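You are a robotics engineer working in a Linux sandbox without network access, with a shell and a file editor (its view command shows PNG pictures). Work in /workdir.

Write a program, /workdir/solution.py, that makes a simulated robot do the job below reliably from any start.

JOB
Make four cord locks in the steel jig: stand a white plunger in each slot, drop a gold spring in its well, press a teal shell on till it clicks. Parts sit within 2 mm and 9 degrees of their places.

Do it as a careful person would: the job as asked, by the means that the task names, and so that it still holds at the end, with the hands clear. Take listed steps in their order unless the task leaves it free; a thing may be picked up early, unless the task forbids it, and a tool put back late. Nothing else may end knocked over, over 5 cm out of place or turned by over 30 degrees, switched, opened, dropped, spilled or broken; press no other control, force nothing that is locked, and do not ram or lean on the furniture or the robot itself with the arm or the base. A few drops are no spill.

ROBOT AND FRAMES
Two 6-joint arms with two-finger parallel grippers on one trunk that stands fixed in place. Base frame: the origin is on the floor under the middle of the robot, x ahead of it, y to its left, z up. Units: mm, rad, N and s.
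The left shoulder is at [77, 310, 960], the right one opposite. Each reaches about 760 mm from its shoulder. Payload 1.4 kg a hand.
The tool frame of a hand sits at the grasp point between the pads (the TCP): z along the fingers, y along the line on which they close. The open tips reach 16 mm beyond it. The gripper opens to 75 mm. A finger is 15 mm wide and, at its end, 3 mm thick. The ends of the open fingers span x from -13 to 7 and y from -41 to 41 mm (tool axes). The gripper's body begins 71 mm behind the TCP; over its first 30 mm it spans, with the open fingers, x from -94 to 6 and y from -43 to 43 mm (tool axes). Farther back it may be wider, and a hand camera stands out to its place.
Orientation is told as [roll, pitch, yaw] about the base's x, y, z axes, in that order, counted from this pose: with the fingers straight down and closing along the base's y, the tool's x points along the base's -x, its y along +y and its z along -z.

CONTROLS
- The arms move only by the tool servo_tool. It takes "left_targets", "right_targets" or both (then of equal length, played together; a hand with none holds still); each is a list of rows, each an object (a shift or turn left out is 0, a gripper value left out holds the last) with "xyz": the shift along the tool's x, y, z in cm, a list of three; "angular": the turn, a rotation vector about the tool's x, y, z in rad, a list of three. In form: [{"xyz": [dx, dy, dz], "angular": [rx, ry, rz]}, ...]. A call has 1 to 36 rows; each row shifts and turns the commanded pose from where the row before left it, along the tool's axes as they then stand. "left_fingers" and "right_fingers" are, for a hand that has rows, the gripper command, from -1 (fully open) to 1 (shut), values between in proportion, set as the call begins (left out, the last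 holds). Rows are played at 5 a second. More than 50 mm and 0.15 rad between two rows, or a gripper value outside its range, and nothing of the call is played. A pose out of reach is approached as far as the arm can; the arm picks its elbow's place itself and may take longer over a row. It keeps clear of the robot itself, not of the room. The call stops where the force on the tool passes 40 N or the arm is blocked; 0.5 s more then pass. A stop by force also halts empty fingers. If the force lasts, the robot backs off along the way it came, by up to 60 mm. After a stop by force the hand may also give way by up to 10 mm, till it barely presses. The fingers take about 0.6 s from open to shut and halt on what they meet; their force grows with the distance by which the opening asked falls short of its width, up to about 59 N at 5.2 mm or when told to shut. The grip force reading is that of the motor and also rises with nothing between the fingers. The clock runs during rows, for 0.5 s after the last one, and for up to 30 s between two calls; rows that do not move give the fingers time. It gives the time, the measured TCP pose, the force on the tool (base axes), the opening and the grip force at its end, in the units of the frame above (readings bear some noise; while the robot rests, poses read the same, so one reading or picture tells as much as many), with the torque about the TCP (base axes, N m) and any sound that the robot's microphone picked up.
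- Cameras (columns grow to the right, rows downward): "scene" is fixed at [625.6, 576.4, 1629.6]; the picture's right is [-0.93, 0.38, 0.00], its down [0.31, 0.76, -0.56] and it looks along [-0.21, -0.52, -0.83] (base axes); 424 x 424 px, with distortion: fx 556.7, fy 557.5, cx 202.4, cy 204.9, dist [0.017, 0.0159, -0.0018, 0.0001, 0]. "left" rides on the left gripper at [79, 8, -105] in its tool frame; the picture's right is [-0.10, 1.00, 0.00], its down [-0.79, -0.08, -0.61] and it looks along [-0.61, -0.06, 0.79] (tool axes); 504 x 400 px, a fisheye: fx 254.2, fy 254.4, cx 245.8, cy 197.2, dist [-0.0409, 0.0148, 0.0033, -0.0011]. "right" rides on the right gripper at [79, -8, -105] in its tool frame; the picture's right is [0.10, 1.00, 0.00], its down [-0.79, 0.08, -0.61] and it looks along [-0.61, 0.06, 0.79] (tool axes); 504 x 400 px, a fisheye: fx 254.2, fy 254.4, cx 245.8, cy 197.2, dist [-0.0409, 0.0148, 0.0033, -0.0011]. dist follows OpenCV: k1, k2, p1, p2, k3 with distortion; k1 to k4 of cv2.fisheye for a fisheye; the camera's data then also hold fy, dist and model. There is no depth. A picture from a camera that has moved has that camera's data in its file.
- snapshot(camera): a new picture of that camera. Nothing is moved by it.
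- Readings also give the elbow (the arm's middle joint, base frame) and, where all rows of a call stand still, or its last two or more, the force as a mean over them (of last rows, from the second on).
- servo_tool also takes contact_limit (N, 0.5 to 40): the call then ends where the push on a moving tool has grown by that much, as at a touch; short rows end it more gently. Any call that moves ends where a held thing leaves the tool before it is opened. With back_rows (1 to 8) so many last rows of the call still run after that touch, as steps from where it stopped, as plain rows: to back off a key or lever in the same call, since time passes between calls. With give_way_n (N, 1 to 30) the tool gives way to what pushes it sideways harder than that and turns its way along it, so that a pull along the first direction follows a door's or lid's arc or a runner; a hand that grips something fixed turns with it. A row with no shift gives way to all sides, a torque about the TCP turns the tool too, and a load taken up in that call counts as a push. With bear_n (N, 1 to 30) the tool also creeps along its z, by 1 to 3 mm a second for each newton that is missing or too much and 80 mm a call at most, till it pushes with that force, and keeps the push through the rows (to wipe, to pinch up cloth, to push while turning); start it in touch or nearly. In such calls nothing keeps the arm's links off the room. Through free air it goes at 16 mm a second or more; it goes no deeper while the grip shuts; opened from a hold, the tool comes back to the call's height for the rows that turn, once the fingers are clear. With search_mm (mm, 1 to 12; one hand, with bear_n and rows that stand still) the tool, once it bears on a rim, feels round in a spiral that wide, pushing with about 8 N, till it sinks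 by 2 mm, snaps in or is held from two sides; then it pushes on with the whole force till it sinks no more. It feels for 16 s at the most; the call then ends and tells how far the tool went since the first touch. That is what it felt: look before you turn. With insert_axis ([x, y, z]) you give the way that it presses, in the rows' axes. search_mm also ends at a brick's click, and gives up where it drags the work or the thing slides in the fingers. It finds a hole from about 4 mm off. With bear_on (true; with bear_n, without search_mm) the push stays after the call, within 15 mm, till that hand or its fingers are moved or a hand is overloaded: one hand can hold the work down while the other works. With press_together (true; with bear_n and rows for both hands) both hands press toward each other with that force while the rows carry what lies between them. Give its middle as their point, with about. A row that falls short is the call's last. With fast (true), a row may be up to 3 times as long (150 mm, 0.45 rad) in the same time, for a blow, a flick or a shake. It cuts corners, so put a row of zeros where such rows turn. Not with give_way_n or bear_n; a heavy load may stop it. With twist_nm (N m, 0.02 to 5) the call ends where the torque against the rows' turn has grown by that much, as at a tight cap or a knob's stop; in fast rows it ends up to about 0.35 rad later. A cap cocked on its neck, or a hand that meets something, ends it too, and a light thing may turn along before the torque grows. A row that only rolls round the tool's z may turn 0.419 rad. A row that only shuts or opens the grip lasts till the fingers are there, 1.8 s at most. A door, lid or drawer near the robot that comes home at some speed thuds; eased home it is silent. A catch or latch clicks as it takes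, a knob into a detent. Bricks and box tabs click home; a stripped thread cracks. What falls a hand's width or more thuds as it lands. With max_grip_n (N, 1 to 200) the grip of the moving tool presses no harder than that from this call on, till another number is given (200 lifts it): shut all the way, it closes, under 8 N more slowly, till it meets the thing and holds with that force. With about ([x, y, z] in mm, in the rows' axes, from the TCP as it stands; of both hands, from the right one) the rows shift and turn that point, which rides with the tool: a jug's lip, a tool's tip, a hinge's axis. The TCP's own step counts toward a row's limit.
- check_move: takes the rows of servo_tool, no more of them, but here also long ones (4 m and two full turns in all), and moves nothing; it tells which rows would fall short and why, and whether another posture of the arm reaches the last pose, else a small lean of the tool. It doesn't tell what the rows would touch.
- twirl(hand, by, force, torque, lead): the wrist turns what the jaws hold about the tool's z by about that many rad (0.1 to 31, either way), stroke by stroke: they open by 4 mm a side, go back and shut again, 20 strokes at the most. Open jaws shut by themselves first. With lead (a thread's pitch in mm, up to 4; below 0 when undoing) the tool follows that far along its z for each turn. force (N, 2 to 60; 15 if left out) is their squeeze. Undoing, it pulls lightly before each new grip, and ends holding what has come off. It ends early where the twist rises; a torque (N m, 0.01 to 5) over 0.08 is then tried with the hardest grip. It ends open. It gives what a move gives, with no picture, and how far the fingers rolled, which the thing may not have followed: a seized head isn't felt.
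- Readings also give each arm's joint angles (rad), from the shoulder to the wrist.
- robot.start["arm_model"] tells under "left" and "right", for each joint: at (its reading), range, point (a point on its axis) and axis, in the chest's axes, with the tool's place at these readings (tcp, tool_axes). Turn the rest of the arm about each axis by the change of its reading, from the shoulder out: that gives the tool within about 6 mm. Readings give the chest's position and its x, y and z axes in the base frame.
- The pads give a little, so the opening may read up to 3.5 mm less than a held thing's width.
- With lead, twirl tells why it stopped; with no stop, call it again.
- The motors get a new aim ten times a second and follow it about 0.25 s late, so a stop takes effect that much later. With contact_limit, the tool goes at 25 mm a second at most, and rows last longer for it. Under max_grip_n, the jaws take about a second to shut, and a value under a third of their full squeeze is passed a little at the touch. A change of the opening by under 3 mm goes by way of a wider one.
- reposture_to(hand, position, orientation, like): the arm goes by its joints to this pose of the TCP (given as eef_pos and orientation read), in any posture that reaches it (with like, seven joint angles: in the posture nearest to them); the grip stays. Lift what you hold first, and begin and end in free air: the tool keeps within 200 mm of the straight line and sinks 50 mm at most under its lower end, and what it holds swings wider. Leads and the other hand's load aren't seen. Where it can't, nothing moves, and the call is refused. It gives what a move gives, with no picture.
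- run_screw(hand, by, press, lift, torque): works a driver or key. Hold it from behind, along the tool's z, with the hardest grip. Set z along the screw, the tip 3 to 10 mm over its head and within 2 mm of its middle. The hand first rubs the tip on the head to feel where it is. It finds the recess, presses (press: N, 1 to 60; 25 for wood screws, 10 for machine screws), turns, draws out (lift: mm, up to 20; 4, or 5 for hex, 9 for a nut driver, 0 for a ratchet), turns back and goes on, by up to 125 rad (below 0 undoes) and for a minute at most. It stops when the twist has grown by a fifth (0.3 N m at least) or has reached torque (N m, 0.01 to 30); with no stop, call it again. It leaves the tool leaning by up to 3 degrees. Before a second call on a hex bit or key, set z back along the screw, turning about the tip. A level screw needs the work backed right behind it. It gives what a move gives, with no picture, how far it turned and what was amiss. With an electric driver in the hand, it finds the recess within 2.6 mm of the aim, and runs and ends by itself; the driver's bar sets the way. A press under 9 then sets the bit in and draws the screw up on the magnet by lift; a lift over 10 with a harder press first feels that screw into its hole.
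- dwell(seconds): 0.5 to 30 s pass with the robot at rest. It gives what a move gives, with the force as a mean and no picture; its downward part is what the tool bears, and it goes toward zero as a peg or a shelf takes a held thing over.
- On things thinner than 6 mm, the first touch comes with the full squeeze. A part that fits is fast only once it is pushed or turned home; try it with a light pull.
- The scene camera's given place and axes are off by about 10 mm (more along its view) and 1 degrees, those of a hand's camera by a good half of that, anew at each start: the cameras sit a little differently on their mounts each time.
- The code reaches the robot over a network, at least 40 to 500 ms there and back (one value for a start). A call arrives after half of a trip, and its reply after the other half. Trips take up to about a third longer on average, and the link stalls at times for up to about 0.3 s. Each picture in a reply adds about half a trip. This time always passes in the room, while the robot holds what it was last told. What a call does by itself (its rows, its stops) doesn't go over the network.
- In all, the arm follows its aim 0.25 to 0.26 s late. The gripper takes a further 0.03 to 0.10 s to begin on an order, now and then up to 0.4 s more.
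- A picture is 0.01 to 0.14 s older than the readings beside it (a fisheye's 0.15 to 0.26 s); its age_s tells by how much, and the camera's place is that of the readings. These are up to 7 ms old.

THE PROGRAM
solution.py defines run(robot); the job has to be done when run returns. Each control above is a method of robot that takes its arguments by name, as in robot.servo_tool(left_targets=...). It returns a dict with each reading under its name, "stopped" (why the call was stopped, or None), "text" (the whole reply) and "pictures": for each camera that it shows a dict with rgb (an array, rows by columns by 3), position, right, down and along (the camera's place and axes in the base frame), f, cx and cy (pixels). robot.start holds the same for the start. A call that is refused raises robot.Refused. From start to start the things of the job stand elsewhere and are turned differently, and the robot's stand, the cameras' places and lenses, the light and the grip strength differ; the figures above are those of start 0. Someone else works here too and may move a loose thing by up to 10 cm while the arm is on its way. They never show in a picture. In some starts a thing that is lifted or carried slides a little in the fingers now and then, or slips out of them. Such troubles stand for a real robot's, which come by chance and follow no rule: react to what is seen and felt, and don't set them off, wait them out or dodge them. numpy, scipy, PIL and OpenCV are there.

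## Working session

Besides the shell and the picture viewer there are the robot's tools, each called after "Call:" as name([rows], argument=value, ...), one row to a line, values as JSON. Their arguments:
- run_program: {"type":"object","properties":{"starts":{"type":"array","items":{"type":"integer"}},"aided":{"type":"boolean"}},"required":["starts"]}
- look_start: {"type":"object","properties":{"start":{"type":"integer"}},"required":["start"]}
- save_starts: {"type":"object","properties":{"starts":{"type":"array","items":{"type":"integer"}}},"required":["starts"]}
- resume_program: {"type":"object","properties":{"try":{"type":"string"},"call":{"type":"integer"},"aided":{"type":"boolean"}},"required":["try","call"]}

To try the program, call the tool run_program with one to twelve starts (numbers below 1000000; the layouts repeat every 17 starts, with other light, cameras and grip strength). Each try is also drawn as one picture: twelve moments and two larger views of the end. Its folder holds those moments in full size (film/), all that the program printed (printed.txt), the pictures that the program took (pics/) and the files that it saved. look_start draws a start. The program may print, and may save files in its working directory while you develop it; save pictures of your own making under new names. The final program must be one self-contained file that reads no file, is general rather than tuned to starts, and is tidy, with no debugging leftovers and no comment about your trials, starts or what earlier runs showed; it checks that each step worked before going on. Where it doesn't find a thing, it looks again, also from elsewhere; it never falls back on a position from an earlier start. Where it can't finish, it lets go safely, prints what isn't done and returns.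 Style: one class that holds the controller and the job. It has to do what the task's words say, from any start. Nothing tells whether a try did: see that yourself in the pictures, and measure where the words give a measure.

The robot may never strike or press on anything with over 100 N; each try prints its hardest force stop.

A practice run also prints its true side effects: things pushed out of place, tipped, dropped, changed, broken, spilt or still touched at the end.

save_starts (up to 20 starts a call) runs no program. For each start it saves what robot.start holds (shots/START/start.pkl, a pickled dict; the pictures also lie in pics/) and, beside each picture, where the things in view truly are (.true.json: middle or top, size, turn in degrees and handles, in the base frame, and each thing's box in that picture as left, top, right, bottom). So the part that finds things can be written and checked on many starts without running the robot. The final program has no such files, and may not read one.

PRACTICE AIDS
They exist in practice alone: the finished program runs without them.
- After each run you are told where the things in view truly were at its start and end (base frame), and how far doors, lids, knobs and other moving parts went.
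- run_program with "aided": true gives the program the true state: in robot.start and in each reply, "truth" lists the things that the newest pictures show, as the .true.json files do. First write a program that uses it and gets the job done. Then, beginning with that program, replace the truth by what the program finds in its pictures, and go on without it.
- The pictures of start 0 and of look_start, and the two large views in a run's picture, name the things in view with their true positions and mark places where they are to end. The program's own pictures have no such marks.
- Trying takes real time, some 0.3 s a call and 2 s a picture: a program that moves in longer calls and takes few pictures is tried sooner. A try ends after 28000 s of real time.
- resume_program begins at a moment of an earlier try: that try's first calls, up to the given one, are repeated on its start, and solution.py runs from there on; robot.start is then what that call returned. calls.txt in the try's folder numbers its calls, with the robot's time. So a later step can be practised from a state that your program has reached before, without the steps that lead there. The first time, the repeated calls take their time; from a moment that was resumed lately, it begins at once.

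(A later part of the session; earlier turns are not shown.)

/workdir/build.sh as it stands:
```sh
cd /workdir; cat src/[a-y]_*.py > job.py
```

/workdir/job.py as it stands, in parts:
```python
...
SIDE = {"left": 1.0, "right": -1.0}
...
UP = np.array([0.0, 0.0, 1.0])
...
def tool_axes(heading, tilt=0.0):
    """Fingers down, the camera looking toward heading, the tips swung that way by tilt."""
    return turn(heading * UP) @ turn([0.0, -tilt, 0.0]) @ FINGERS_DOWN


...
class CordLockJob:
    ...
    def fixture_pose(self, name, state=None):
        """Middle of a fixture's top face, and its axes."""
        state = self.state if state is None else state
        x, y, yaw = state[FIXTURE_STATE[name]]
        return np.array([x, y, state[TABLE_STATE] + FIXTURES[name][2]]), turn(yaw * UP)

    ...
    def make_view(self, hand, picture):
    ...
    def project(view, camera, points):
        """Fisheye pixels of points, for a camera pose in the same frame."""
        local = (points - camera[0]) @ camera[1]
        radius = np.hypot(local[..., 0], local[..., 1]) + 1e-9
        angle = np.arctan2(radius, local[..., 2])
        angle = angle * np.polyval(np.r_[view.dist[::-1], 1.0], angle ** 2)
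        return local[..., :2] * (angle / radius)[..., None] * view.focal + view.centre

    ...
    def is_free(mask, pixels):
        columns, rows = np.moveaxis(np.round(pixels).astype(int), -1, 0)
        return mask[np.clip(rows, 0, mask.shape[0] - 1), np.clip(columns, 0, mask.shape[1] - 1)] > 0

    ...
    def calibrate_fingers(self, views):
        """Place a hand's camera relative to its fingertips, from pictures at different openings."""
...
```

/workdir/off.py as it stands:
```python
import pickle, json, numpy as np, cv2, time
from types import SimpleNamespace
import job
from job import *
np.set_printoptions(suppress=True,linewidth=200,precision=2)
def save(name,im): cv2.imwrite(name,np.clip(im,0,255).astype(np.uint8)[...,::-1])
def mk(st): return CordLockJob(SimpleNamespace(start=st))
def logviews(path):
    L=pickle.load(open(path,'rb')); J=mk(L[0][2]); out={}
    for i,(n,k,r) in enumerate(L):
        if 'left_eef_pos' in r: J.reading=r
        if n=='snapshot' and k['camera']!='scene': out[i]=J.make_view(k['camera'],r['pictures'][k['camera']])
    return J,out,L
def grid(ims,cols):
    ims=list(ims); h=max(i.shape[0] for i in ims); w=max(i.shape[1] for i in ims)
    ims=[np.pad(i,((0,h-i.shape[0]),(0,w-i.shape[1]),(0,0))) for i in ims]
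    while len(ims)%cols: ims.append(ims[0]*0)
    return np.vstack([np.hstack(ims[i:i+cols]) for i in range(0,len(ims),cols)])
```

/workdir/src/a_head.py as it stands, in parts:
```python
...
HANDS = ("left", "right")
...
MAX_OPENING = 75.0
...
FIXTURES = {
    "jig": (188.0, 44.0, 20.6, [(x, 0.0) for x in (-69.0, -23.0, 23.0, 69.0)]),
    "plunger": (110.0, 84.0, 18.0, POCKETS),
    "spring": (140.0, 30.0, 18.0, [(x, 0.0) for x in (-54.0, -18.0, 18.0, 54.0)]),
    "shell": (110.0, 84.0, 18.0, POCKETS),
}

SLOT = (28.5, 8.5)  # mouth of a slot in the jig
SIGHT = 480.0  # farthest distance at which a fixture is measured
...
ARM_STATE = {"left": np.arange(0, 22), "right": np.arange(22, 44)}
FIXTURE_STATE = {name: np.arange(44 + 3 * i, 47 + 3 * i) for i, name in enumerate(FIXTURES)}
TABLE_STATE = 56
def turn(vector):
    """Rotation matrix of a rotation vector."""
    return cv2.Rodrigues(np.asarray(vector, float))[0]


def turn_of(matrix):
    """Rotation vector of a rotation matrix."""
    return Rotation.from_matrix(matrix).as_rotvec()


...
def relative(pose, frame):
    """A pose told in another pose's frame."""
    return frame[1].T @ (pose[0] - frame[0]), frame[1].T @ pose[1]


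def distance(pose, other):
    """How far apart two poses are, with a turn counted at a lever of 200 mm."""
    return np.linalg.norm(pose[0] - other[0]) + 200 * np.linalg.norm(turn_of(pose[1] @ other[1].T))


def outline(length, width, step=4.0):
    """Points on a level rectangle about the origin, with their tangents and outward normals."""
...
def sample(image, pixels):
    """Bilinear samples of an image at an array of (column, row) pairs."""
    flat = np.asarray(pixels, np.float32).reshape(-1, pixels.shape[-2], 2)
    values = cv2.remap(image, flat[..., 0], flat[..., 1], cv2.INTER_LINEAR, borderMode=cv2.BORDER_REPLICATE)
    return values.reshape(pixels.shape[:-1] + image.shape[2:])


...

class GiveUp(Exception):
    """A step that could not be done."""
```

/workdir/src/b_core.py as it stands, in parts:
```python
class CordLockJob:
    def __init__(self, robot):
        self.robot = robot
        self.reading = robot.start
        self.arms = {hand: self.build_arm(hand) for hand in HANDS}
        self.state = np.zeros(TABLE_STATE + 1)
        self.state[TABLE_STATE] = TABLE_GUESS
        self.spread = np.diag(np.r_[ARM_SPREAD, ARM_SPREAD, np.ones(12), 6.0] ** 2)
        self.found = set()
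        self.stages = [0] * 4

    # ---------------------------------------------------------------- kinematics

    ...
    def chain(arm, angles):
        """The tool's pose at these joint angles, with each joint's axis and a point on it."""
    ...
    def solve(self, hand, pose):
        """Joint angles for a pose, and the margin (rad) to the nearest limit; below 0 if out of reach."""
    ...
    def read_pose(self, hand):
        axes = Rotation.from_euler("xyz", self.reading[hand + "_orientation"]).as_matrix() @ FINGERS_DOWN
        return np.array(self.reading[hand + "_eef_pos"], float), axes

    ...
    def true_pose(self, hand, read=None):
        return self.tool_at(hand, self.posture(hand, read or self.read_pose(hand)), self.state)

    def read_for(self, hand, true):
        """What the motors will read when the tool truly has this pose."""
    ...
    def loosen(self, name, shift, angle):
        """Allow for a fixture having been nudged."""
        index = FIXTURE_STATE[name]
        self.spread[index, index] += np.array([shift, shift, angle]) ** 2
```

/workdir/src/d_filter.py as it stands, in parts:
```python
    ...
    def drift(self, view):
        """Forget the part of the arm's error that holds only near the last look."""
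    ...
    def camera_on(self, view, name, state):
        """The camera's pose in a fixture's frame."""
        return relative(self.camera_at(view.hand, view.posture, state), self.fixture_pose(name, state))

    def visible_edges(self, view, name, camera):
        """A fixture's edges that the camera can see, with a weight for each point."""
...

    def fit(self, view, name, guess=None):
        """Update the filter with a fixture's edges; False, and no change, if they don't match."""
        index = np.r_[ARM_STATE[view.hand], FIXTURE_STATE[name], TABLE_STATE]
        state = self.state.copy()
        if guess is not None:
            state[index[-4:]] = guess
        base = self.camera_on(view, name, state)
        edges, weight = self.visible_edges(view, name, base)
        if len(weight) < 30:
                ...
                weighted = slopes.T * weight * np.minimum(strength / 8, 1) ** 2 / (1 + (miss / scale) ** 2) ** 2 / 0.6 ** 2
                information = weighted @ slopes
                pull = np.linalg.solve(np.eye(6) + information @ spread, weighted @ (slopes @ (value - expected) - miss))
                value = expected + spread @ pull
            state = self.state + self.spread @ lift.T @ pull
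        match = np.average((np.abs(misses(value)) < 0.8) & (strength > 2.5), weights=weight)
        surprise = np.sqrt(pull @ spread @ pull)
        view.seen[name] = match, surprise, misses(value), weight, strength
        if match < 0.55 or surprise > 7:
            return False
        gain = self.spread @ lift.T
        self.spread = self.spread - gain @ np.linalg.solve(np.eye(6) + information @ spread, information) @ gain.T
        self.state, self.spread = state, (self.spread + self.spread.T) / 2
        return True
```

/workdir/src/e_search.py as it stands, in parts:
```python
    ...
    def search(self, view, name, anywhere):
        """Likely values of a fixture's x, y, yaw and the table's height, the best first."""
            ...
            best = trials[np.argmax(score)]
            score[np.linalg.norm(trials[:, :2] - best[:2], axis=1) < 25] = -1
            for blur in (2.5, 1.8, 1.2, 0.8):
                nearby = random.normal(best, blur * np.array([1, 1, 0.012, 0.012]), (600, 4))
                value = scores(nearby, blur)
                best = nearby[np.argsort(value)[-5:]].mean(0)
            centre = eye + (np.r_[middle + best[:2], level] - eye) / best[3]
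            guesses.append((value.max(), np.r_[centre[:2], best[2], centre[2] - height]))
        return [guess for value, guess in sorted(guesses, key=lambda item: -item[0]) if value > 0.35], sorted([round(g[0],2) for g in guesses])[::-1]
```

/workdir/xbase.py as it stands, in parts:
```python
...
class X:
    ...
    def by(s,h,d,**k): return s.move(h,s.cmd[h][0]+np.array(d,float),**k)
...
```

```bash
cd /workdir; python3 - <<'E'
s=open('src/e_search.py').read()
s=s.replace(''' if value > 0.35], sorted([round(g[0],2) for g in guesses])[::-1]
''',''' if value > (0.6 if anywhere else 0.4)]
''')
s+='''    def stocked(self, view, name, index, state):
        """Whether a holder's pocket shows its part; None where the pocket is not in view."""
        length, width, height, depth = PARTS[name]
        seat, camera = np.r_[FIXTURES[name][3][index], 0.0], self.camera_on(view, name, state)
        body = np.mgrid[-0.35:0.36:0.1, -0.3:0.31:0.3, 0.5:1.01:0.25].reshape(3, -1).T * [length, width, height - depth]
        pixels = self.project(view, camera, seat + body)
        if not self.is_free(view.free, pixels).all():
            return None
        plate = sample(view.image, self.project(view, camera, seat + outline(length + 12, width + 16)[0]))
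        return np.mean(part_colour(name, sample(view.image, pixels), np.median(plate, 0))) > 0.15

    def discover(self, view, name):
        """Look for a fixture all over a picture."""
        index = FIXTURE_STATE[name]
        for guess in self.search(view, name, anywhere=True):
            before = self.state.copy(), self.spread.copy()
            state = self.state.copy()
            state[np.r_[index, TABLE_STATE]] = guess
            if name != "jig":
                stock = [self.stocked(view, name, pocket, state) for pocket in self.stock[name]]
                if stock.count(True) < 0.6 * len(stock):
                    continue
            self.spread[index] = self.spread[:, index] = 0
            self.state[index] = guess[:3]
            if name in self.found:
                self.state[index[2]] += np.pi * np.round((before[0][index[2]] - guess[2]) / np.pi)
            self.loosen(name, 40.0, 0.3)
            if self.fit(view, name, np.r_[self.state[index], guess[3]], needed=0.7):
                self.found.add(name)
                return True
            self.state, self.spread = before
        return False

    def track(self, view, name):
        """Measure a known fixture where it is expected, or close by."""
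        if self.fit(view, name, needed=0.8):
            return True
        if len(self.visible_edges(view, name, self.camera_on(view, name, self.state))[1]) < 40:
            return False
        return any(self.fit(view, name, guess) for guess in self.search(view, name, anywhere=False)) or self.fit(view, name)

    def look(self, hand, names=FIXTURES, picture=None):
        """Take a picture with a hand's camera and measure these fixtures in it."""
        view = self.make_view(hand, picture or self.robot.snapshot(camera=hand)["pictures"][hand])
        self.drift(view)
        view.matched = {name for name in names if name in self.found and self.track(view, name)}
        view.matched |= {name for name in names if name not in self.found and self.discover(view, name)}
        return view

'''
open('src/e_search.py','w').write(s)
s=open('src/d_filter.py').read()
s=s.replace("guess=None):","guess=None, needed=0.55):").replace("match < 0.55","match < needed")
open('src/d_filter.py','w').write(s)
s=open('src/a_head.py').read()
s=s.replace('''SLOT = (''','''# Length, width and height of a part, and the depth of its pocket.
PARTS = {"plunger": (26.0, 6.0, 19.0, 6.0), "spring": (4.0, 4.0, 16.0, 6.0), "shell": (35.0, 11.0, 24.0, 7.0)}
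SLOT = (''')
s=s.replace('''class GiveUp''','''def part_colour(name, colours, plate):
    """Which of these colours may be the named part's, seen against a plate of that colour."""
    red, green, blue = np.moveaxis(colours * (plate.mean() + 20) / (plate + 20), -1, 0)
    if name == "shell":
        return (green > 1.3 * red + 10) & (blue > red + 8) & (green > 0.8 * blue)
    if name == "spring":
        return (green > 1.25 * blue + 8) & (red > 0.9 * green) & (green > 0.68 * red)
    return (np.minimum(red, blue) > plate.mean() + 20) & (blue > 0.7 * red)


class GiveUp''')
open('src/a_head.py','w').write(s)
s=open('src/b_core.py').read()
s=s.replace("        self.stages = [0] * 4\n","        self.stages = [0] * 4\n        self.stock = {name: [0, 1, 2, 3] for name in PARTS}\n")
open('src/b_core.py','w').write(s)
E
cat > src/f_motion.py <<'E'
    # ---------------------------------------------------------------- motion

    def play(self, hand, poses, opening=None, rest=1, **options):
        """Lead a hand through read poses, then let it rest; the reason of a stop, or None."""
        arm, rows = self.arms[hand], []
        for before, after in zip([arm.command] + poses, poses):
            shift, axes = relative(after, before)
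            rows.append({"xyz": (shift / 10).tolist(), "angular": turn_of(axes).tolist()})
        options[hand + "_targets"] = rows + [{"xyz": [0.0, 0.0, 0.0]}] * rest
        if opening is not None:
            options[hand + "_fingers"] = float(np.clip(1 - 2 * opening / MAX_OPENING, -1, 1))
        self.reading = self.robot.servo_tool(**options)
        arm.command = poses[-1] if poses else arm.command
        if self.reading["stopped"] or distance(arm.command, self.read_pose(hand)) > 25:
            arm.command = self.read_pose(hand)
        return self.reading["stopped"]

    def route(self, hand, goal, step=40.0):
        """Read poses from the last command to a goal: straight if near, else by the joints."""
        arm, start = self.arms[hand], self.arms[hand].command
        first, last = self.solve(hand, start)[0], self.solve(hand, goal)[0]
        swing, shift = turn_of(start[1].T @ goal[1]), goal[0] - start[0]
        count = int(max(np.linalg.norm(shift) / step, np.linalg.norm(swing) / 0.12)) + 1
        if np.abs(last - first).max() < 0.3 or np.linalg.norm(shift[:2]) < 30 and np.linalg.norm(swing) < 0.3:
            return [(start[0] + shift * part, start[1] @ turn(swing * part)) for part in np.arange(1, count + 1) / count]
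        parts = np.linspace(0, 1, 200)
        poses = [self.chain(arm, first + (last - first) * part)[0] for part in parts[:-1]] + [goal]
        for part, pose in zip(parts, poses):
            pose[0][2] = start[0][2] + part * shift[2]
        effort = np.cumsum([max(np.linalg.norm(a[0] - b[0]) / step, np.linalg.norm(turn_of(a[1].T @ b[1])) / 0.12)
                            for a, b in zip(poses, poses[1:])])
        marks = np.linspace(0, effort[-1], int(effort[-1]) + 2)[1:]
        return [poses[1 + min(np.searchsorted(effort, mark), len(effort) - 1)] for mark in marks]

    def go(self, hand, true, step=40.0, **options):
        """Move to a true pose."""
        goal = self.read_for(hand, true)
        if self.solve(hand, goal)[1] < 0:
            raise GiveUp(f"a pose is out of the {hand} arm's reach")
        poses = self.route(hand, goal, step)
        while len(poses) > 32:
            if stopped := self.play(hand, poses[:24], rest=0):
                return stopped
            poses = poses[24:]
        return self.play(hand, poses, **options)

    def settle(self, hand, true, tolerance=0.3, tries=8):
        """Nudge the command until the readings say that the tool has a true pose."""
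        arm, goal = self.arms[hand], self.read_for(hand, true)
        for _ in range(tries):
            position, axes = self.read_pose(hand)
            shift, swing = goal[0] - position, turn_of(goal[1] @ axes.T)
            if np.linalg.norm(shift * [1, 1, 0.4]) < tolerance and np.linalg.norm(swing) < 0.02:
                return True
            self.play(hand, [(arm.command[0] + 0.8 * shift, goal[1])], rest=0)
        return False

E
cat > dev.py <<'E'

import pickle, time, traceback
np.set_printoptions(suppress=True, linewidth=200, precision=2)
class Rec:
    def __init__(s, robot):
        s.r = robot; s.start = robot.start; s.Refused = robot.Refused; s.log = [('start', {}, robot.start)]; s.truth = robot.start.get('truth'); s.verbose = True
    def __getattr__(s, name):
        def f(**k):
            r = getattr(s.r, name)(**k); s.log.append((name, k, r))
            if r.get('truth'): s.truth = r['truth']
            if name == 'servo_tool' and s.verbose:
                h = 'left' if 'left_targets' in k else 'right'
                snd = [l for l in r['text'].split('\n') if 'sound' in l.lower() or 'microph' in l.lower() or 'heard' in l.lower()]
                print('   ', len(s.log) - 1, h[0], 't', r['time_s'], r[h + '_eef_pos'], 'F', r[h + '_contact_force'], 'op', r[h + '_opening'], r[h + '_grip_force'], r['stopped'] or '', snd or '')
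            return r
        return f
    def near(s, name, p, d=40):
        return [(t['centre'], t['yaw'], t['tilt'], t['foot_top_z']) for t in s.truth or [] if name in t['name'] and 'holder' not in t['name'] and np.linalg.norm(np.array(t['centre'])[:2] - p[:2]) < d]
class Dev(CordLockJob):
    def look(s, hand, *a, **k):
        v = CordLockJob.look(s, hand, *a, **k); v.n = len(s.robot.log) - 1
        x = s.state[ARM_STATE[hand]]
        print('  look', v.n, hand[0], {n: (round(float(m[0]), 2), round(float(m[1]), 1)) for n, m in v.seen.items()}, sorted(v.matched), x[16:19], 'tcp', s.true_pose(hand)[0])
        s.notes.append(('look', v.n, hand, s.state.copy(), s.arms[hand].mount, s.arms[hand].command))
        return v
def run(robot):
    r = Rec(robot); J = Dev(r); J.notes = []
    try: go(J, r)
    except Exception: traceback.print_exc(); print(traceback.format_exc())
    finally:
        pickle.dump(r.log, open('log.pkl', 'wb')); pickle.dump(J.notes, open('notes.pkl', 'wb'))
        d = dict(J.__dict__); d.pop('robot'); pickle.dump(d, open('job.pkl', 'wb'))
E
sh build.sh
cat > t10.py <<'E'
from off import *
import sys
NM={'jig':'steel jig','plunger':'plunger holder','spring':'spring holder','shell':'shell holder'}
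run=sys.argv[1]
L=pickle.load(open(f'runs/{run}/log.pkl','rb')); st=L[0][2]; J=mk(st); T={t['name']:t for t in st['truth']}
def show(i,v,t0): print(i,v.hand[0],{n:(round(float(m[0]),2),round(float(m[1]),1)) for n,m in v.seen.items()},set(v.seen)-v.matched or '',J.state[ARM_STATE[v.hand]][16:19],np.degrees(J.state[ARM_STATE[v.hand]][19:22]),round(time.time()-t0,2))
for h in HANDS:
    print(J.calibrate_fingers([J.make_view(h,st['pictures'][h])])); t0=time.time(); show(0,J.look(h,picture=st['pictures'][h]),t0)
R={n:[] for n in NM}
for i,(n,k,r) in enumerate(L):
    if 'left_eef_pos' in r: J.reading=r
    if n=='snapshot' and k['camera']!='scene':
        t0=time.time(); v=J.look(k['camera'],picture=r['pictures'][k['camera']]); show(i,v,t0)
for n in NM: print(n,J.state[FIXTURE_STATE[n]]-[*T[NM[n]]['centre'][:2],np.radians(T[NM[n]]['yaw'])])
print(J.state[-1]); 
for h in HANDS: x=J.state[ARM_STATE[h]]; print(x[:3],np.degrees(x[3:16]))
E
python3 t10.py 006_start3 | cut -c1-190
```

```text
True
0 l {'jig': (0.94, 0.1), 'plunger': (1.0, 0.4), 'spring': (0.98, 0.1), 'shell': (0.64, 0.3)} {'shell'} [-0.  0. -0.] [ 0. -0. -0.] 2.19
True
0 r {'jig': (1.0, 1.2), 'spring': (1.0, 1.1), 'shell': (0.97, 0.9)}  [-0.03  0.04  0.01] [-0.02 -0.   -0.  ] 0.84
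3 l {'jig': (0.93, 2.0), 'plunger': (1.0, 1.3), 'spring': (1.0, 0.7), 'shell': (0.49, 1.9)} {'shell'} [-0.28 -0.3  -0.02] [-0.06  0.02 -0.06] 0.37
5 l {'jig': (0.96, 1.0), 'plunger': (1.0, 0.9), 'spring': (1.0, 0.3), 'shell': (0.48, 1.4)} {'shell'} [-0.08 -0.2  -0.05] [-0.03 -0.03 -0.08] 0.32
8 l {'jig': (0.87, 3.4), 'shell': (0.84, 2.1)}  [-0.66  0.09  0.24] [-0.04 -0.15  0.04] 0.1
11 l {'jig': (0.89, 2.1), 'shell': (0.84, 0.7)}  [-0.91 -0.26  0.03] [-0.06 -0.14  0.06] 0.1
14 l {'jig': (0.88, 3.0), 'shell': (0.79, 0.9)}  [-0.38  0.34 -0.45] [-0.03 -0.19  0.11] 0.18
18 l {'jig': (0.86, 1.8), 'spring': (0.92, 1.5), 'shell': (0.77, 1.3)}  [0.39 0.75 0.33] [-0.17 -0.07  0.17] 0.22
22 l {'jig': (0.97, 1.2), 'plunger': (0.91, 0.5), 'spring': (0.69, 1.8)} {'spring'} [ 0.01 -0.15  0.52] [-0.06  0.02  0.  ] 0.13
26 l {'jig': (0.91, 1.5), 'plunger': (1.0, 0.5), 'spring': (1.0, 1.1), 'shell': (0.85, 1.2)}  [ 0.47  0.51 -0.28] [-0.02 -0.2   0.11] 0.18
30 l {'jig': (0.98, 0.8), 'plunger': (0.88, 0.6)}  [-0.12  0.07  0.05] [ 0.03 -0.   -0.18] 0.09
34 l {'jig': (0.91, 1.3), 'plunger': (0.93, 1.1)}  [-0.23 -0.43  0.37] [-0.06  0.   -0.12] 0.09
38 l {'jig': (0.98, 1.2), 'plunger': (0.98, 0.7), 'spring': (0.98, 1.0), 'shell': (0.9, 1.2)}  [-0.62 -0.45 -0.1 ] [-0.02 -0.23 -0.11] 0.17
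42 l {'jig': (0.84, 0.7), 'plunger': (0.84, 1.3), 'shell': (0.67, 0.5)} {'shell'} [ 0.29 -0.02 -0.2 ] [-0.1   0.02 -0.05] 0.13
46 l {'jig': (0.84, 1.2), 'plunger': (1.0, 1.1), 'shell': (0.65, 0.1)} {'shell'} [ 0.29 -0.6   0.15] [ 0.18  0.07 -0.06] 0.13
49 l {'jig': (0.83, 1.2), 'plunger': (1.0, 0.8), 'shell': (0.62, 0.1)} {'shell'} [ 0.11 -0.49 -0.03] [ 0.21  0.09 -0.04] 0.13
52 l {'jig': (0.84, 1.8), 'plunger': (1.0, 1.2), 'shell': (0.43, 0.1)} {'shell'} [ 0.18 -0.08  0.18] [0.12 0.03 0.11] 0.21
56 l {'jig': (0.89, 0.8), 'plunger': (0.94, 1.1)}  [ 0.64  0.13 -0.3 ] [-0.01 -0.02  0.08] 0.09
60 l {'plunger': (1.0, 1.0)}  [-0.05 -0.22 -0.26] [ 0.06 -0.11  0.12] 0.05
64 l {'plunger': (0.99, 2.0)}  [-0.94 -0.71  0.09] [ 0.09 -0.1   0.  ] 0.05
68 l {'jig': (0.91, 1.0), 'plunger': (0.93, 1.7)}  [-0.49  0.53  0.15] [ 0.15 -0.03 -0.08] 0.1
72 l {'jig': (1.0, 1.9), 'spring': (0.92, 1.0), 'shell': (0.88, 1.5)}  [-0.63  0.91 -0.07] [ 0.08 -0.12  0.12] 0.13
75 l {'jig': (1.0, 1.3), 'spring': (0.93, 1.0), 'shell': (0.87, 1.8)}  [-0.95  0.91 -0.48] [ 0.14 -0.1   0.03] 0.13
78 l {'jig': (0.97, 3.1), 'spring': (0.93, 1.3), 'shell': (0.93, 1.0)}  [-0.1   1.5  -0.47] [ 0.15 -0.16  0.12] 0.12
82 l {'jig': (0.82, 0.4), 'plunger': (0.91, 0.5), 'spring': (0.99, 0.4), 'shell': (0.71, 1.0)}  [-0.2   0.31  0.03] [-0.02 -0.01 -0.08] 0.24
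86 l {'spring': (0.99, 2.1), 'shell': (0.86, 0.8)}  [0.43 0.84 0.67] [ 0.26 -0.02 -0.04] 0.08
90 l {'jig': (0.91, 1.0), 'spring': (1.0, 0.9), 'shell': (0.73, 0.9)}  [-0.83  0.   -0.19] [-0.04 -0.04 -0.16] 0.2
94 l {'jig': (0.95, 0.9), 'plunger': (0.78, 0.3), 'spring': (1.0, 0.8), 'shell': (0.68, 0.8)}  [-0.61 -0.38  0.12] [-0.11  0.06 -0.12] 0.33
98 r {'jig': (0.98, 1.5), 'plunger': (0.95, 0.4), 'spring': (0.95, 0.7), 'shell': (0.89, 1.7)}  [-0.01 -0.09  0.1 ] [0.08 0.02 0.02] 0.17
100 r {'jig': (0.99, 2.3), 'plunger': (1.0, 0.3), 'spring': (0.97, 0.6), 'shell': (0.96, 1.2)}  [ 0.32 -0.27  0.05] [ 0.02 -0.04 -0.05] 0.17
103 r {'jig': (0.9, 3.0), 'spring': (1.0, 1.6), 'shell': (0.91, 0.3)}  [ 0.44 -0.77 -0.43] [-0.03  0.02 -0.08] 0.14
106 r {'jig': (0.87, 3.0), 'spring': (0.99, 0.9), 'shell': (0.86, 0.8)}  [-0.11 -0.34 -0.78] [-0.07  0.04  0.  ] 0.13
109 r {'jig': (0.87, 1.6), 'spring': (0.99, 1.2), 'shell': (0.88, 0.4)}  [ 0.21 -0.59 -0.47] [-0.06  0.06  0.01] 0.13
113 r {'jig': (0.97, 1.7), 'spring': (0.99, 1.0)}  [ 0.26 -0.31  0.34] [-0.02 -0.08  0.16] 0.09
117 r {'jig': (0.95, 4.4), 'plunger': (0.93, 1.6), 'shell': (0.81, 0.8)}  [ 1.06 -1.06 -1.42] [-0.33 -0.11  0.05] 0.23
121 r {'jig': (0.92, 1.6), 'spring': (1.0, 1.3), 'shell': (0.91, 0.8)}  [ 0.42 -0.69  0.16] [-0.22 -0.05 -0.01] 0.13
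125 r {'jig': (0.9, 2.3), 'spring': (0.98, 0.7), 'shell': (0.9, 1.1)}  [-1.    0.33 -0.28] [ 0.06 -0.03 -0.08] 0.13
129 r {'jig': (0.98, 3.6), 'plunger': (0.89, 0.5), 'spring': (0.96, 2.1)}  [ 1.2  -0.63 -0.11] [-0.24 -0.3  -0.05] 0.13
133 r {'jig': (0.97, 1.2), 'spring': (0.9, 1.5)}  [ 0.06 -0.34 -0.37] [-0.12 -0.21 -0.17] 0.09
137 r {'jig': (0.93, 2.4), 'plunger': (0.88, 0.4), 'spring': (0.92, 0.3), 'shell': (0.42, 1.2)} {'shell'} [ 0.42 -0.27 -1.06] [-0.25  0.07  0.06] 0.3
141 r {'spring': (1.0, 2.8), 'shell': (0.92, 2.7)}  [-0.07  1.84 -0.09] [ 0.23 -0.12 -0.06] 0.08
144 r {'spring': (0.99, 2.5), 'shell': (0.99, 1.5)}  [ 0.49  1.27 -0.42] [ 0.18 -0.22 -0.16] 0.08
147 r {'spring': (1.0, 1.5), 'shell': (0.99, 1.4)}  [ 0.68  0.77 -0.46] [ 0.22 -0.23 -0.18] 0.08
151 r {'jig': (0.86, 2.1), 'shell': (0.65, 1.5)}  [-0.78  0.97 -0.74] [ 0.13 -0.1   0.17] 0.17
155 r {'jig': (0.93, 1.5), 'spring': (1.0, 0.4), 'shell': (0.97, 1.4)}  [-0.12  0.28  0.58] [ 0.24 -0.01 -0.06] 0.12
159 r {'spring': (1.0, 1.2), 'shell': (0.99, 1.6)}  [ 0.31 -0.28  0.09] [ 0.04 -0.13 -0.31] 0.08
163 r {'jig': (0.98, 3.6), 'spring': (0.99, 1.0), 'shell': (0.87, 1.7)}  [1.61 0.28 1.32] [ 0.33 -0.06 -0.16] 0.13
167 r {'jig': (0.99, 2.1), 'spring': (0.92, 2.0), 'shell': (0.97, 2.7)}  [-0.83  0.26 -1.47] [-0.27 -0.12  0.1 ] 0.13
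170 r {'jig': (0.98, 1.6), 'spring': (0.88, 1.4), 'shell': (0.96, 2.5)}  [-0.8   0.22 -1.54] [-0.45 -0.28  0.09] 0.12
173 r {'jig': (0.73, 0.5), 'spring': (0.93, 2.1), 'shell': (0.96, 1.7)}  [-0.46 -0.48 -1.93] [-0.36 -0.26  0.02] 0.21
177 r {'jig': (0.88, 3.4), 'spring': (0.99, 1.4), 'shell': (0.83, 0.4)}  [-0.28 -0.18 -1.35] [-0.34  0.35 -0.24] 0.13
181 r {'jig': (0.96, 1.3), 'spring': (1.0, 2.3), 'shell': (0.81, 2.8)}  [-0.33  0.3  -0.54] [-0.34 -0.13  0.2 ] 0.12
185 r {'jig': (0.92, 1.3), 'spring': (0.97, 0.7), 'shell': (0.95, 0.1)}  [ 0.69 -0.19 -0.08] [-0.19  0.09 -0.08] 0.13
189 r {'jig': (0.95, 1.3), 'plunger': (0.85, 0.4), 'spring': (1.0, 0.9), 'shell': (0.88, 1.0)}  [-0.24  0.26 -0.44] [-0.23  0.07  0.02] 0.2
jig [ 4.05 -5.52  3.13]
plunger [ 6.99 -5.55  3.13]
spring [ 2.4  -4.47  3.12]
shell [ 1.43 -5.78  3.13]
739.1437363733211
[ 0.24  0.32 -1.48] [-0.13 -0.01 -0.16  1.29 -0.58 -0.26 -2.15  1.11  3.06  0.05  0.07  0.48  0.66]
[ 1.28 -0.02 -1.5 ] [ 0.27 -0.07 -0.09 -0.99 -1.14  0.41 -0.93 -0.18 -2.2   0.08  0.14  0.64  0.8 ]
```

```bash
cd /workdir; cat > xcommon.py <<'E'
GRIP=np.array([1.0,0,12.0])
def gp(point,heading,tilt):
    R=tool_axes(heading,tilt); return np.array(point,float)-R@GRIP,R
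def up(p,d): return p[0]+d*UP,p[1]
def besth(J,h,point,yaws,tilt):
    return max(yaws,key=lambda y: min(0.3,J.solve(h,gp(point,y,tilt))[1])-0.01*abs(J.solve(h,gp(point,y,tilt))[0][5]))
def begin(J,r):
    for h in HANDS:
        print(J.calibrate_fingers([J.make_view(h,r.start['pictures'][h])])); J.look(h,picture=r.start['pictures'][h])
    print(J.found)
def park(J,h): J.go(h,(np.array([260,460*SIDE[h],980.]),tool_axes(0)))
def yaw(J,n): return J.state[FIXTURE_STATE[n]][2]
def servo(J,h,name,target,n=3,tol=0.35):
    for i in range(n):
        v=J.look(h,[name]); e=target()[0]-J.true_pose(h)[0]; print('  servo err',e)
        if np.linalg.norm(e*[1,1,.4])<tol: break
        J.settle(h,target())
    return v
def down(J,h,d,step=5,**k):
    p,R=J.arms[h].command; n=int(abs(d)/step)+1
    return J.play(h,[(p-UP*d*i/n,R) for i in range(1,n+1)],**k)
E
cat > x1.py <<'E'
def go(J,r):
    begin(J,r); h='left'; park(J,'right'); t=0.17
    y=yaw(J,'jig'); hj=besth(J,h,J.seat('jig',1),[y,y+np.pi],t)
    c=lambda: J.fixture_pose('jig')[0]
    J.go(h,gp(c()+100*UP,hj,t),opening=0); J.look(h)
    J.go(h,gp(c()+35*UP,hj,t)); J.look(h)
    J.go(h,gp(c()+10*UP,hj,t)); J.look(h)
    for i in range(5):
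        down(J,h,2.5); J.look(h,['jig']); p,R=J.true_pose(h); print('TIP above jig',(p+R@[7,0,16])[2]-c()[2], 'cmd-read',J.arms[h].command[0]-J.read_pose(h)[0])
    down(J,h,-90,step=30)
    y=yaw(J,'plunger'); hp=besth(J,h,J.seat('plunger',0),[y,y+np.pi],t)
    T=lambda z: gp(J.seat('plunger',0,z),hp,t)
    J.go(h,T(95),opening=16); J.look(h)
    J.go(h,T(28)); servo(J,h,'plunger',lambda:T(24),2)
    down(J,h,15); servo(J,h,'plunger',lambda:T(9),2)
    J.play(h,[],opening=0,rest=4); J.look(h,['plunger'])
    hold=relative((J.seat('plunger',0,-6),J.fixture_pose('plunger')[1]),J.true_pose(h)); print('hold',hold[0],np.degrees(turn_of(hold[1]))); print(r.near('plunger',J.seat('plunger',0)))
    down(J,h,-20); J.look(h,['plunger']); print(r.near('plunger',J.seat('plunger',0)))
    down(J,h,-70,step=30)
    def S(z):
        R=tool_axes(hj2,t); return J.seat('jig',1,z)-R@hold[0],R
    y=yaw(J,'jig'); hj2=besth(J,h,J.seat('jig',1),[y,y+np.pi],t)
    J.go(h,S(80)); J.go(h,S(15)); J.look(h)
    J.go(h,S(4)); servo(J,h,'jig',lambda:S(4),4); print(r.near('plunger',J.seat('jig',1)))
    for d in (4,3,3,3,3):
        down(J,h,d); J.look(h,['jig']); print('foot',J.true_pose(h)[0]-S(0)[0],'cmd-read',J.arms[h].command[0]-J.read_pose(h)[0],r.near('plunger',J.seat('jig',1)))
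    down(J,h,-2); J.play(h,[],opening=14,rest=3); down(J,h,-25); J.look(h); print(r.near('plunger',J.seat('jig',1)))
E
cat > mk.sh <<'E'
cd /workdir; sh build.sh; cat job.py dev.py xcommon.py $1 > solution.py; python3 -c "import ast;ast.parse(open('solution.py').read())"
E
sh mk.sh x1.py
```

```text
(no output)
```

Call:
run_program(starts=[3,8], aided=true)

```text
start 3: the program ran to its end; ended at 95 s after 92 calls; force stops 0; side effects: none; picture: runs/007_start3/film.png
truly, at the start (base frame, mm): steel jig middle [365.0, 40.0, 750.0], turned -90.0 degrees; white plunger middle [283.0, 287.0, 762.0], turned -110.0 degrees; white plunger middle [262.0, 231.0, 762.0], turned -110.0 degrees; white plunger middle [328.0, 270.0, 762.0], turned -110.0 degrees; white plunger middle [307.0, 214.0, 762.0], turned -110.0 degrees; teal shell middle [367.0, -103.0, 763.0], turned -97.0 degrees; teal shell middle [360.0, -162.0, 763.0], turned -97.0 degrees; teal shell middle [415.0, -108.0, 763.0], turned -97.0 degrees; teal shell middle [408.0, -168.0, 763.0], turned -97.0 degrees; spring holder middle [306.0, -68.0, 749.0], turned -92.0 degrees; plunger holder middle [295.0, 251.0, 749.0], turned -110.0 degrees; finished teal lock middle [245.0, -120.0, 746.0], turned -78.0 degrees; shell holder middle [388.0, -135.0, 749.0], turned -97.0 degrees; lid middle [510.0, 100.0, 799.0], turned 98.0 degrees; lidded box for finished locks middle [510.0, 100.0, 770.0], turned 98.0 degrees; ink pad middle [570.0, -200.0, 748.0], turned 90.0 degrees
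truly, at the end (base frame, mm): steel jig middle [365.0, 40.0, 750.0], turned -90.0 degrees; white plunger middle [283.0, 287.0, 762.0], turned -110.0 degrees; gold spring middle [308.0, -14.0, 760.0], turned 88.0 degrees; white plunger middle [262.0, 231.0, 762.0], turned -110.0 degrees; white plunger middle [328.0, 270.0, 762.0], turned -110.0 degrees; white plunger middle [365.0, 17.0, 765.0], turned 90.0 degrees; teal shell middle [367.0, -103.0, 763.0], turned -97.0 degrees; teal shell middle [360.0, -162.0, 763.0], turned -97.0 degrees; teal shell middle [415.0, -108.0, 763.0], turned -97.0 degrees; teal shell middle [408.0, -168.0, 763.0], turned -97.0 degrees; spring holder middle [306.0, -68.0, 749.0], turned -92.0 degrees; shell holder middle [388.0, -135.0, 749.0], turned -97.0 degrees; lid middle [510.0, 100.0, 799.0], turned 98.0 degrees; lidded box for finished locks middle [510.0, 100.0, 770.0], turned 98.0 degrees; finished teal lock middle [245.0, -120.0, 746.0], turned -78.0 degrees; plunger holder middle [295.0, 251.0, 749.0], turned -110.0 degrees
.11 -0.61] tcp [367.75  16.79 789.05]
  servo err [ 0.06 -0.07  0.95]
    70 l t 76.1 [368.7, 22.2, 790.6] F [-0.2, -0.8, -1.6] op 5.2 57.6  
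    71 l t 77.0 [368.4, 21.7, 790.9] F [0.5, -1.0, -0.8] op 5.2 58.2  
    72 l t 77.8 [367.8, 22.5, 790.6] F [2.1, -2.4, -0.5] op 5.2 58.1  
    73 l t 78.7 [367.4, 22.7, 790.4] F [2.3, -2.2, -0.7] op 5.2 57.9  
    74 l t 79.6 [367.8, 22.1, 790.6] F [-0.9, 0.8, 0.5] op 5.2 57.7  
    75 l t 80.5 [370.1, 20.6, 792.0] F [0.3, 0.4, 0.3] op 5.2 58.3  
    76 l t 81.3 [367.4, 21.9, 790.3] F [1.5, -1.6, -0.4] op 5.2 58.0  
    77 l t 82.2 [367.6, 22.3, 790.2] F [-0.5, -0.4, -0.2] op 5.2 58.4  
  look 78 l {'jig': (0.95, 0.7)} ['jig'] [ 0.22 -0.06 -0.48] tcp [367.45  16.89 790.04]
  servo err [ 0.32 -0.14 -0.02]
[([364.0, 19.0, 775.0], 90.0, 1, [766.0, 785.0])]
    79 l t 83.6 [367.5, 22.9, 787.7] F [0.3, -0.1, 0.7] op 5.2 58.4  
  look 80 l {'jig': (0.95, 0.6)} ['jig'] [ 0.03 -0.08 -0.31] tcp [367.14  17.48 787.7 ]
foot [-0.64  0.71  1.71] cmd-read [ 0.2  -0.4  -1.57] [([364.0, 19.0, 773.0], 90.0, 1, [764.0, 783.0])]
    81 l t 85.0 [367.5, 22.8, 784.5] F [0.0, -0.7, 1.4] op 5.2 57.8  
  look 82 l {'jig': (0.94, 0.4)} ['jig'] [ 0.08 -0.07 -0.19] tcp [367.2   17.42 784.65]
foot [-0.58  0.63 -1.33] cmd-read [ 0.2  -0.3  -1.37] [([364.0, 19.0, 770.0], 90.0, 1, [760.0, 780.0])]
    83 l t 86.4 [368.2, 23.5, 783.8] F [0.0, -0.3, 4.0] op 5.2 58.2  
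  look 84 l {'jig': (0.95, 1.1)} ['jig'] [-0.16 -0.02 -0.01] tcp [367.6   18.16 784.12]
foot [-0.17  1.38 -1.82] cmd-read [-0.5  -1.   -3.67] [([364.0, 19.0, 770.0], 90.0, 1, [760.0, 779.0])]
    85 l t 87.8 [368.5, 23.3, 781.8] F [-0.9, -0.2, 7.6] op 5.2 57.4  
  look 86 l {'jig': (0.97, 1.1)} ['jig'] [-0.12  0.08  0.33] tcp [367.91  18.11 782.5 ]
foot [ 0.19  1.29 -3.39] cmd-read [-0.8  -0.8  -4.67] [([365.0, 18.0, 768.0], 90.0, 1, [758.0, 778.0])]
    87 l t 89.2 [368.7, 22.1, 778.0] F [-1.6, 0.6, 8.4] op 5.2 58.3  
  look 88 l {'jig': (0.97, 0.4)} ['jig'] [-0.06  0.14  0.4 ] tcp [368.14  17.   778.77]
foot [ 0.44  0.16 -7.1 ] cmd-read [-1.    0.4  -3.87] [([365.0, 17.0, 764.0], 90.0, 1, [755.0, 774.0])]
    89 l t 90.6 [369.1, 22.4, 778.4] F [0.9, -1.5, 7.7] op 5.2 57.9  
    90 l t 92.2 [367.7, 22.7, 776.6] F [1.6, -0.8, 1.1] op 14.0 0.2  
    91 l t 94.2 [367.9, 23.0, 798.0] F [0.2, -1.2, -1.2] op 14.0 0.0  
  look 92 l {'jig': (0.92, 1.8), 'spring': (0.98, 0.9)} ['jig', 'spring'] [-0.56  0.15 -0.52] tcp [366.92  18.13 797.68]
[([365.0, 17.0, 765.0], 90.0, 0, [755.0, 774.0])]

start 8: the program ran to its end; ended at 7 s after 1 calls; force stops 0; side effects: none; picture: runs/007_start8/film.png
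truly, at the start (base frame, mm): steel jig middle [465.0, -60.0, 750.0], turned -90.0 degrees; white plunger middle [391.0, 158.0, 762.0], turned -84.0 degrees; white plunger middle [397.0, 98.0, 762.0], turned -84.0 degrees; white plunger middle [439.0, 163.0, 762.0], turned -84.0 degrees; white plunger middle [445.0, 104.0, 762.0], turned -84.0 degrees; teal shell middle [475.0, -217.0, 763.0], turned -93.0 degrees; teal shell middle [472.0, -277.0, 763.0], turned -93.0 degrees; teal shell middle [523.0, -219.0, 763.0], turned -93.0 degrees; teal shell middle [520.0, -279.0, 763.0], turned -93.0 degrees; finished teal lock middle [345.0, -220.0, 746.0], turned -78.0 degrees; spring holder middle [340.0, -28.0, 749.0], turned -121.0 degrees; shell holder middle [497.0, -248.0, 749.0], turned -93.0 degrees; plunger holder middle [418.0, 131.0, 749.0], turned -84.0 degrees; lid middle [610.0, 0.0, 799.0], turned 98.0 degrees; lidded box for finished locks middle [610.0, 0.0, 770.0], turned 98.0 degrees; ink pad middle [670.0, -300.0, 748.0], turned 90.0 degrees
truly, at the end (base frame, mm): steel jig middle [465.0, -60.0, 750.0], turned -90.0 degrees; white plunger middle [391.0, 158.0, 762.0], turned -84.0 degrees; white plunger middle [397.0, 98.0, 762.0], turned -84.0 degrees; white plunger middle [439.0, 163.0, 762.0], turned -84.0 degrees; white plunger middle [445.0, 104.0, 762.0], turned -84.0 degrees; teal shell middle [475.0, -217.0, 763.0], turned -93.0 degrees; teal shell middle [472.0, -277.0, 763.0], turned -93.0 degrees; teal shell middle [523.0, -219.0, 763.0], turned -93.0 degrees; teal shell middle [520.0, -279.0, 763.0], turned -93.0 degrees; spring holder middle [340.0, -28.0, 749.0], turned -121.0 degrees; plunger holder middle [418.0, 131.0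, 749.0], turned -84.0 degrees; finished teal lock middle [345.0, -220.0, 746.0], turned -78.0 degrees; shell holder middle [497.0, -248.0, 749.0], turned -93.0 degrees; lid middle [610.0, 0.0, 799.0], turned 98.0 degrees; lidded box for finished locks middle [610.0, 0.0, 770.0], turned 98.0 degrees
True
  look 0 l {'jig': (0.63, 0.7), 'plunger': (0.91, 0.7), 'spring': (1.0, 0.8)} ['plunger', 'spring'] [ 0.01 -0.01  0.05] tcp [ 260.49   78.42 1001.22]
True
  look 0 r {'spring': (0.99, 1.5), 'jig': (0.96, 0.6), 'shell': (0.99, 0.9)} ['jig', 'shell', 'spring'] [ 0.   -0.01  0.02] tcp [ 327.33 -225.99  991.64]
{'plunger', 'shell', 'jig', 'spring'}
    1 r t 7.1 [261.9, -455.2, 976.1] F [1.1, -1.1, -1.0] op 75.1 0.2  
Traceback (most recent call last):
  File "solution.py", line 625, in run
    try: go(J, r)
         ~~^^^^^^
  File "solution.py", line 655, in go
    J.go(h,gp(c()+100*UP,hj,t),opening=0); J.look(h)
    ~~~~^^^^^^^^^^^^^^^^^^^^^^^^^^^^^^^^^
  File "solution.py", line 579, in go
    raise GiveUp(f"a pose is out of the {hand} arm's reach")
<run_path>.GiveUp: a pose is out of the left arm's reach
Traceback (most recent call last):
  File "solution.py", line 625, in run
    try: go(J, r)
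         ~~^^^^^^
  File "solution.py", line 655, in go
    J.go(h,gp(c()+100*UP,hj,t),opening=0); J.look(h)
    ~~~~^^^^^^^^^^^^^^^^^^^^^^^^^^^^^^^^^
  File "solution.py", line 579, in go
    raise GiveUp(f"a pose is out of the {hand} arm's reach")
<run_path>.GiveUp: a pose is out of the left arm's reach
```

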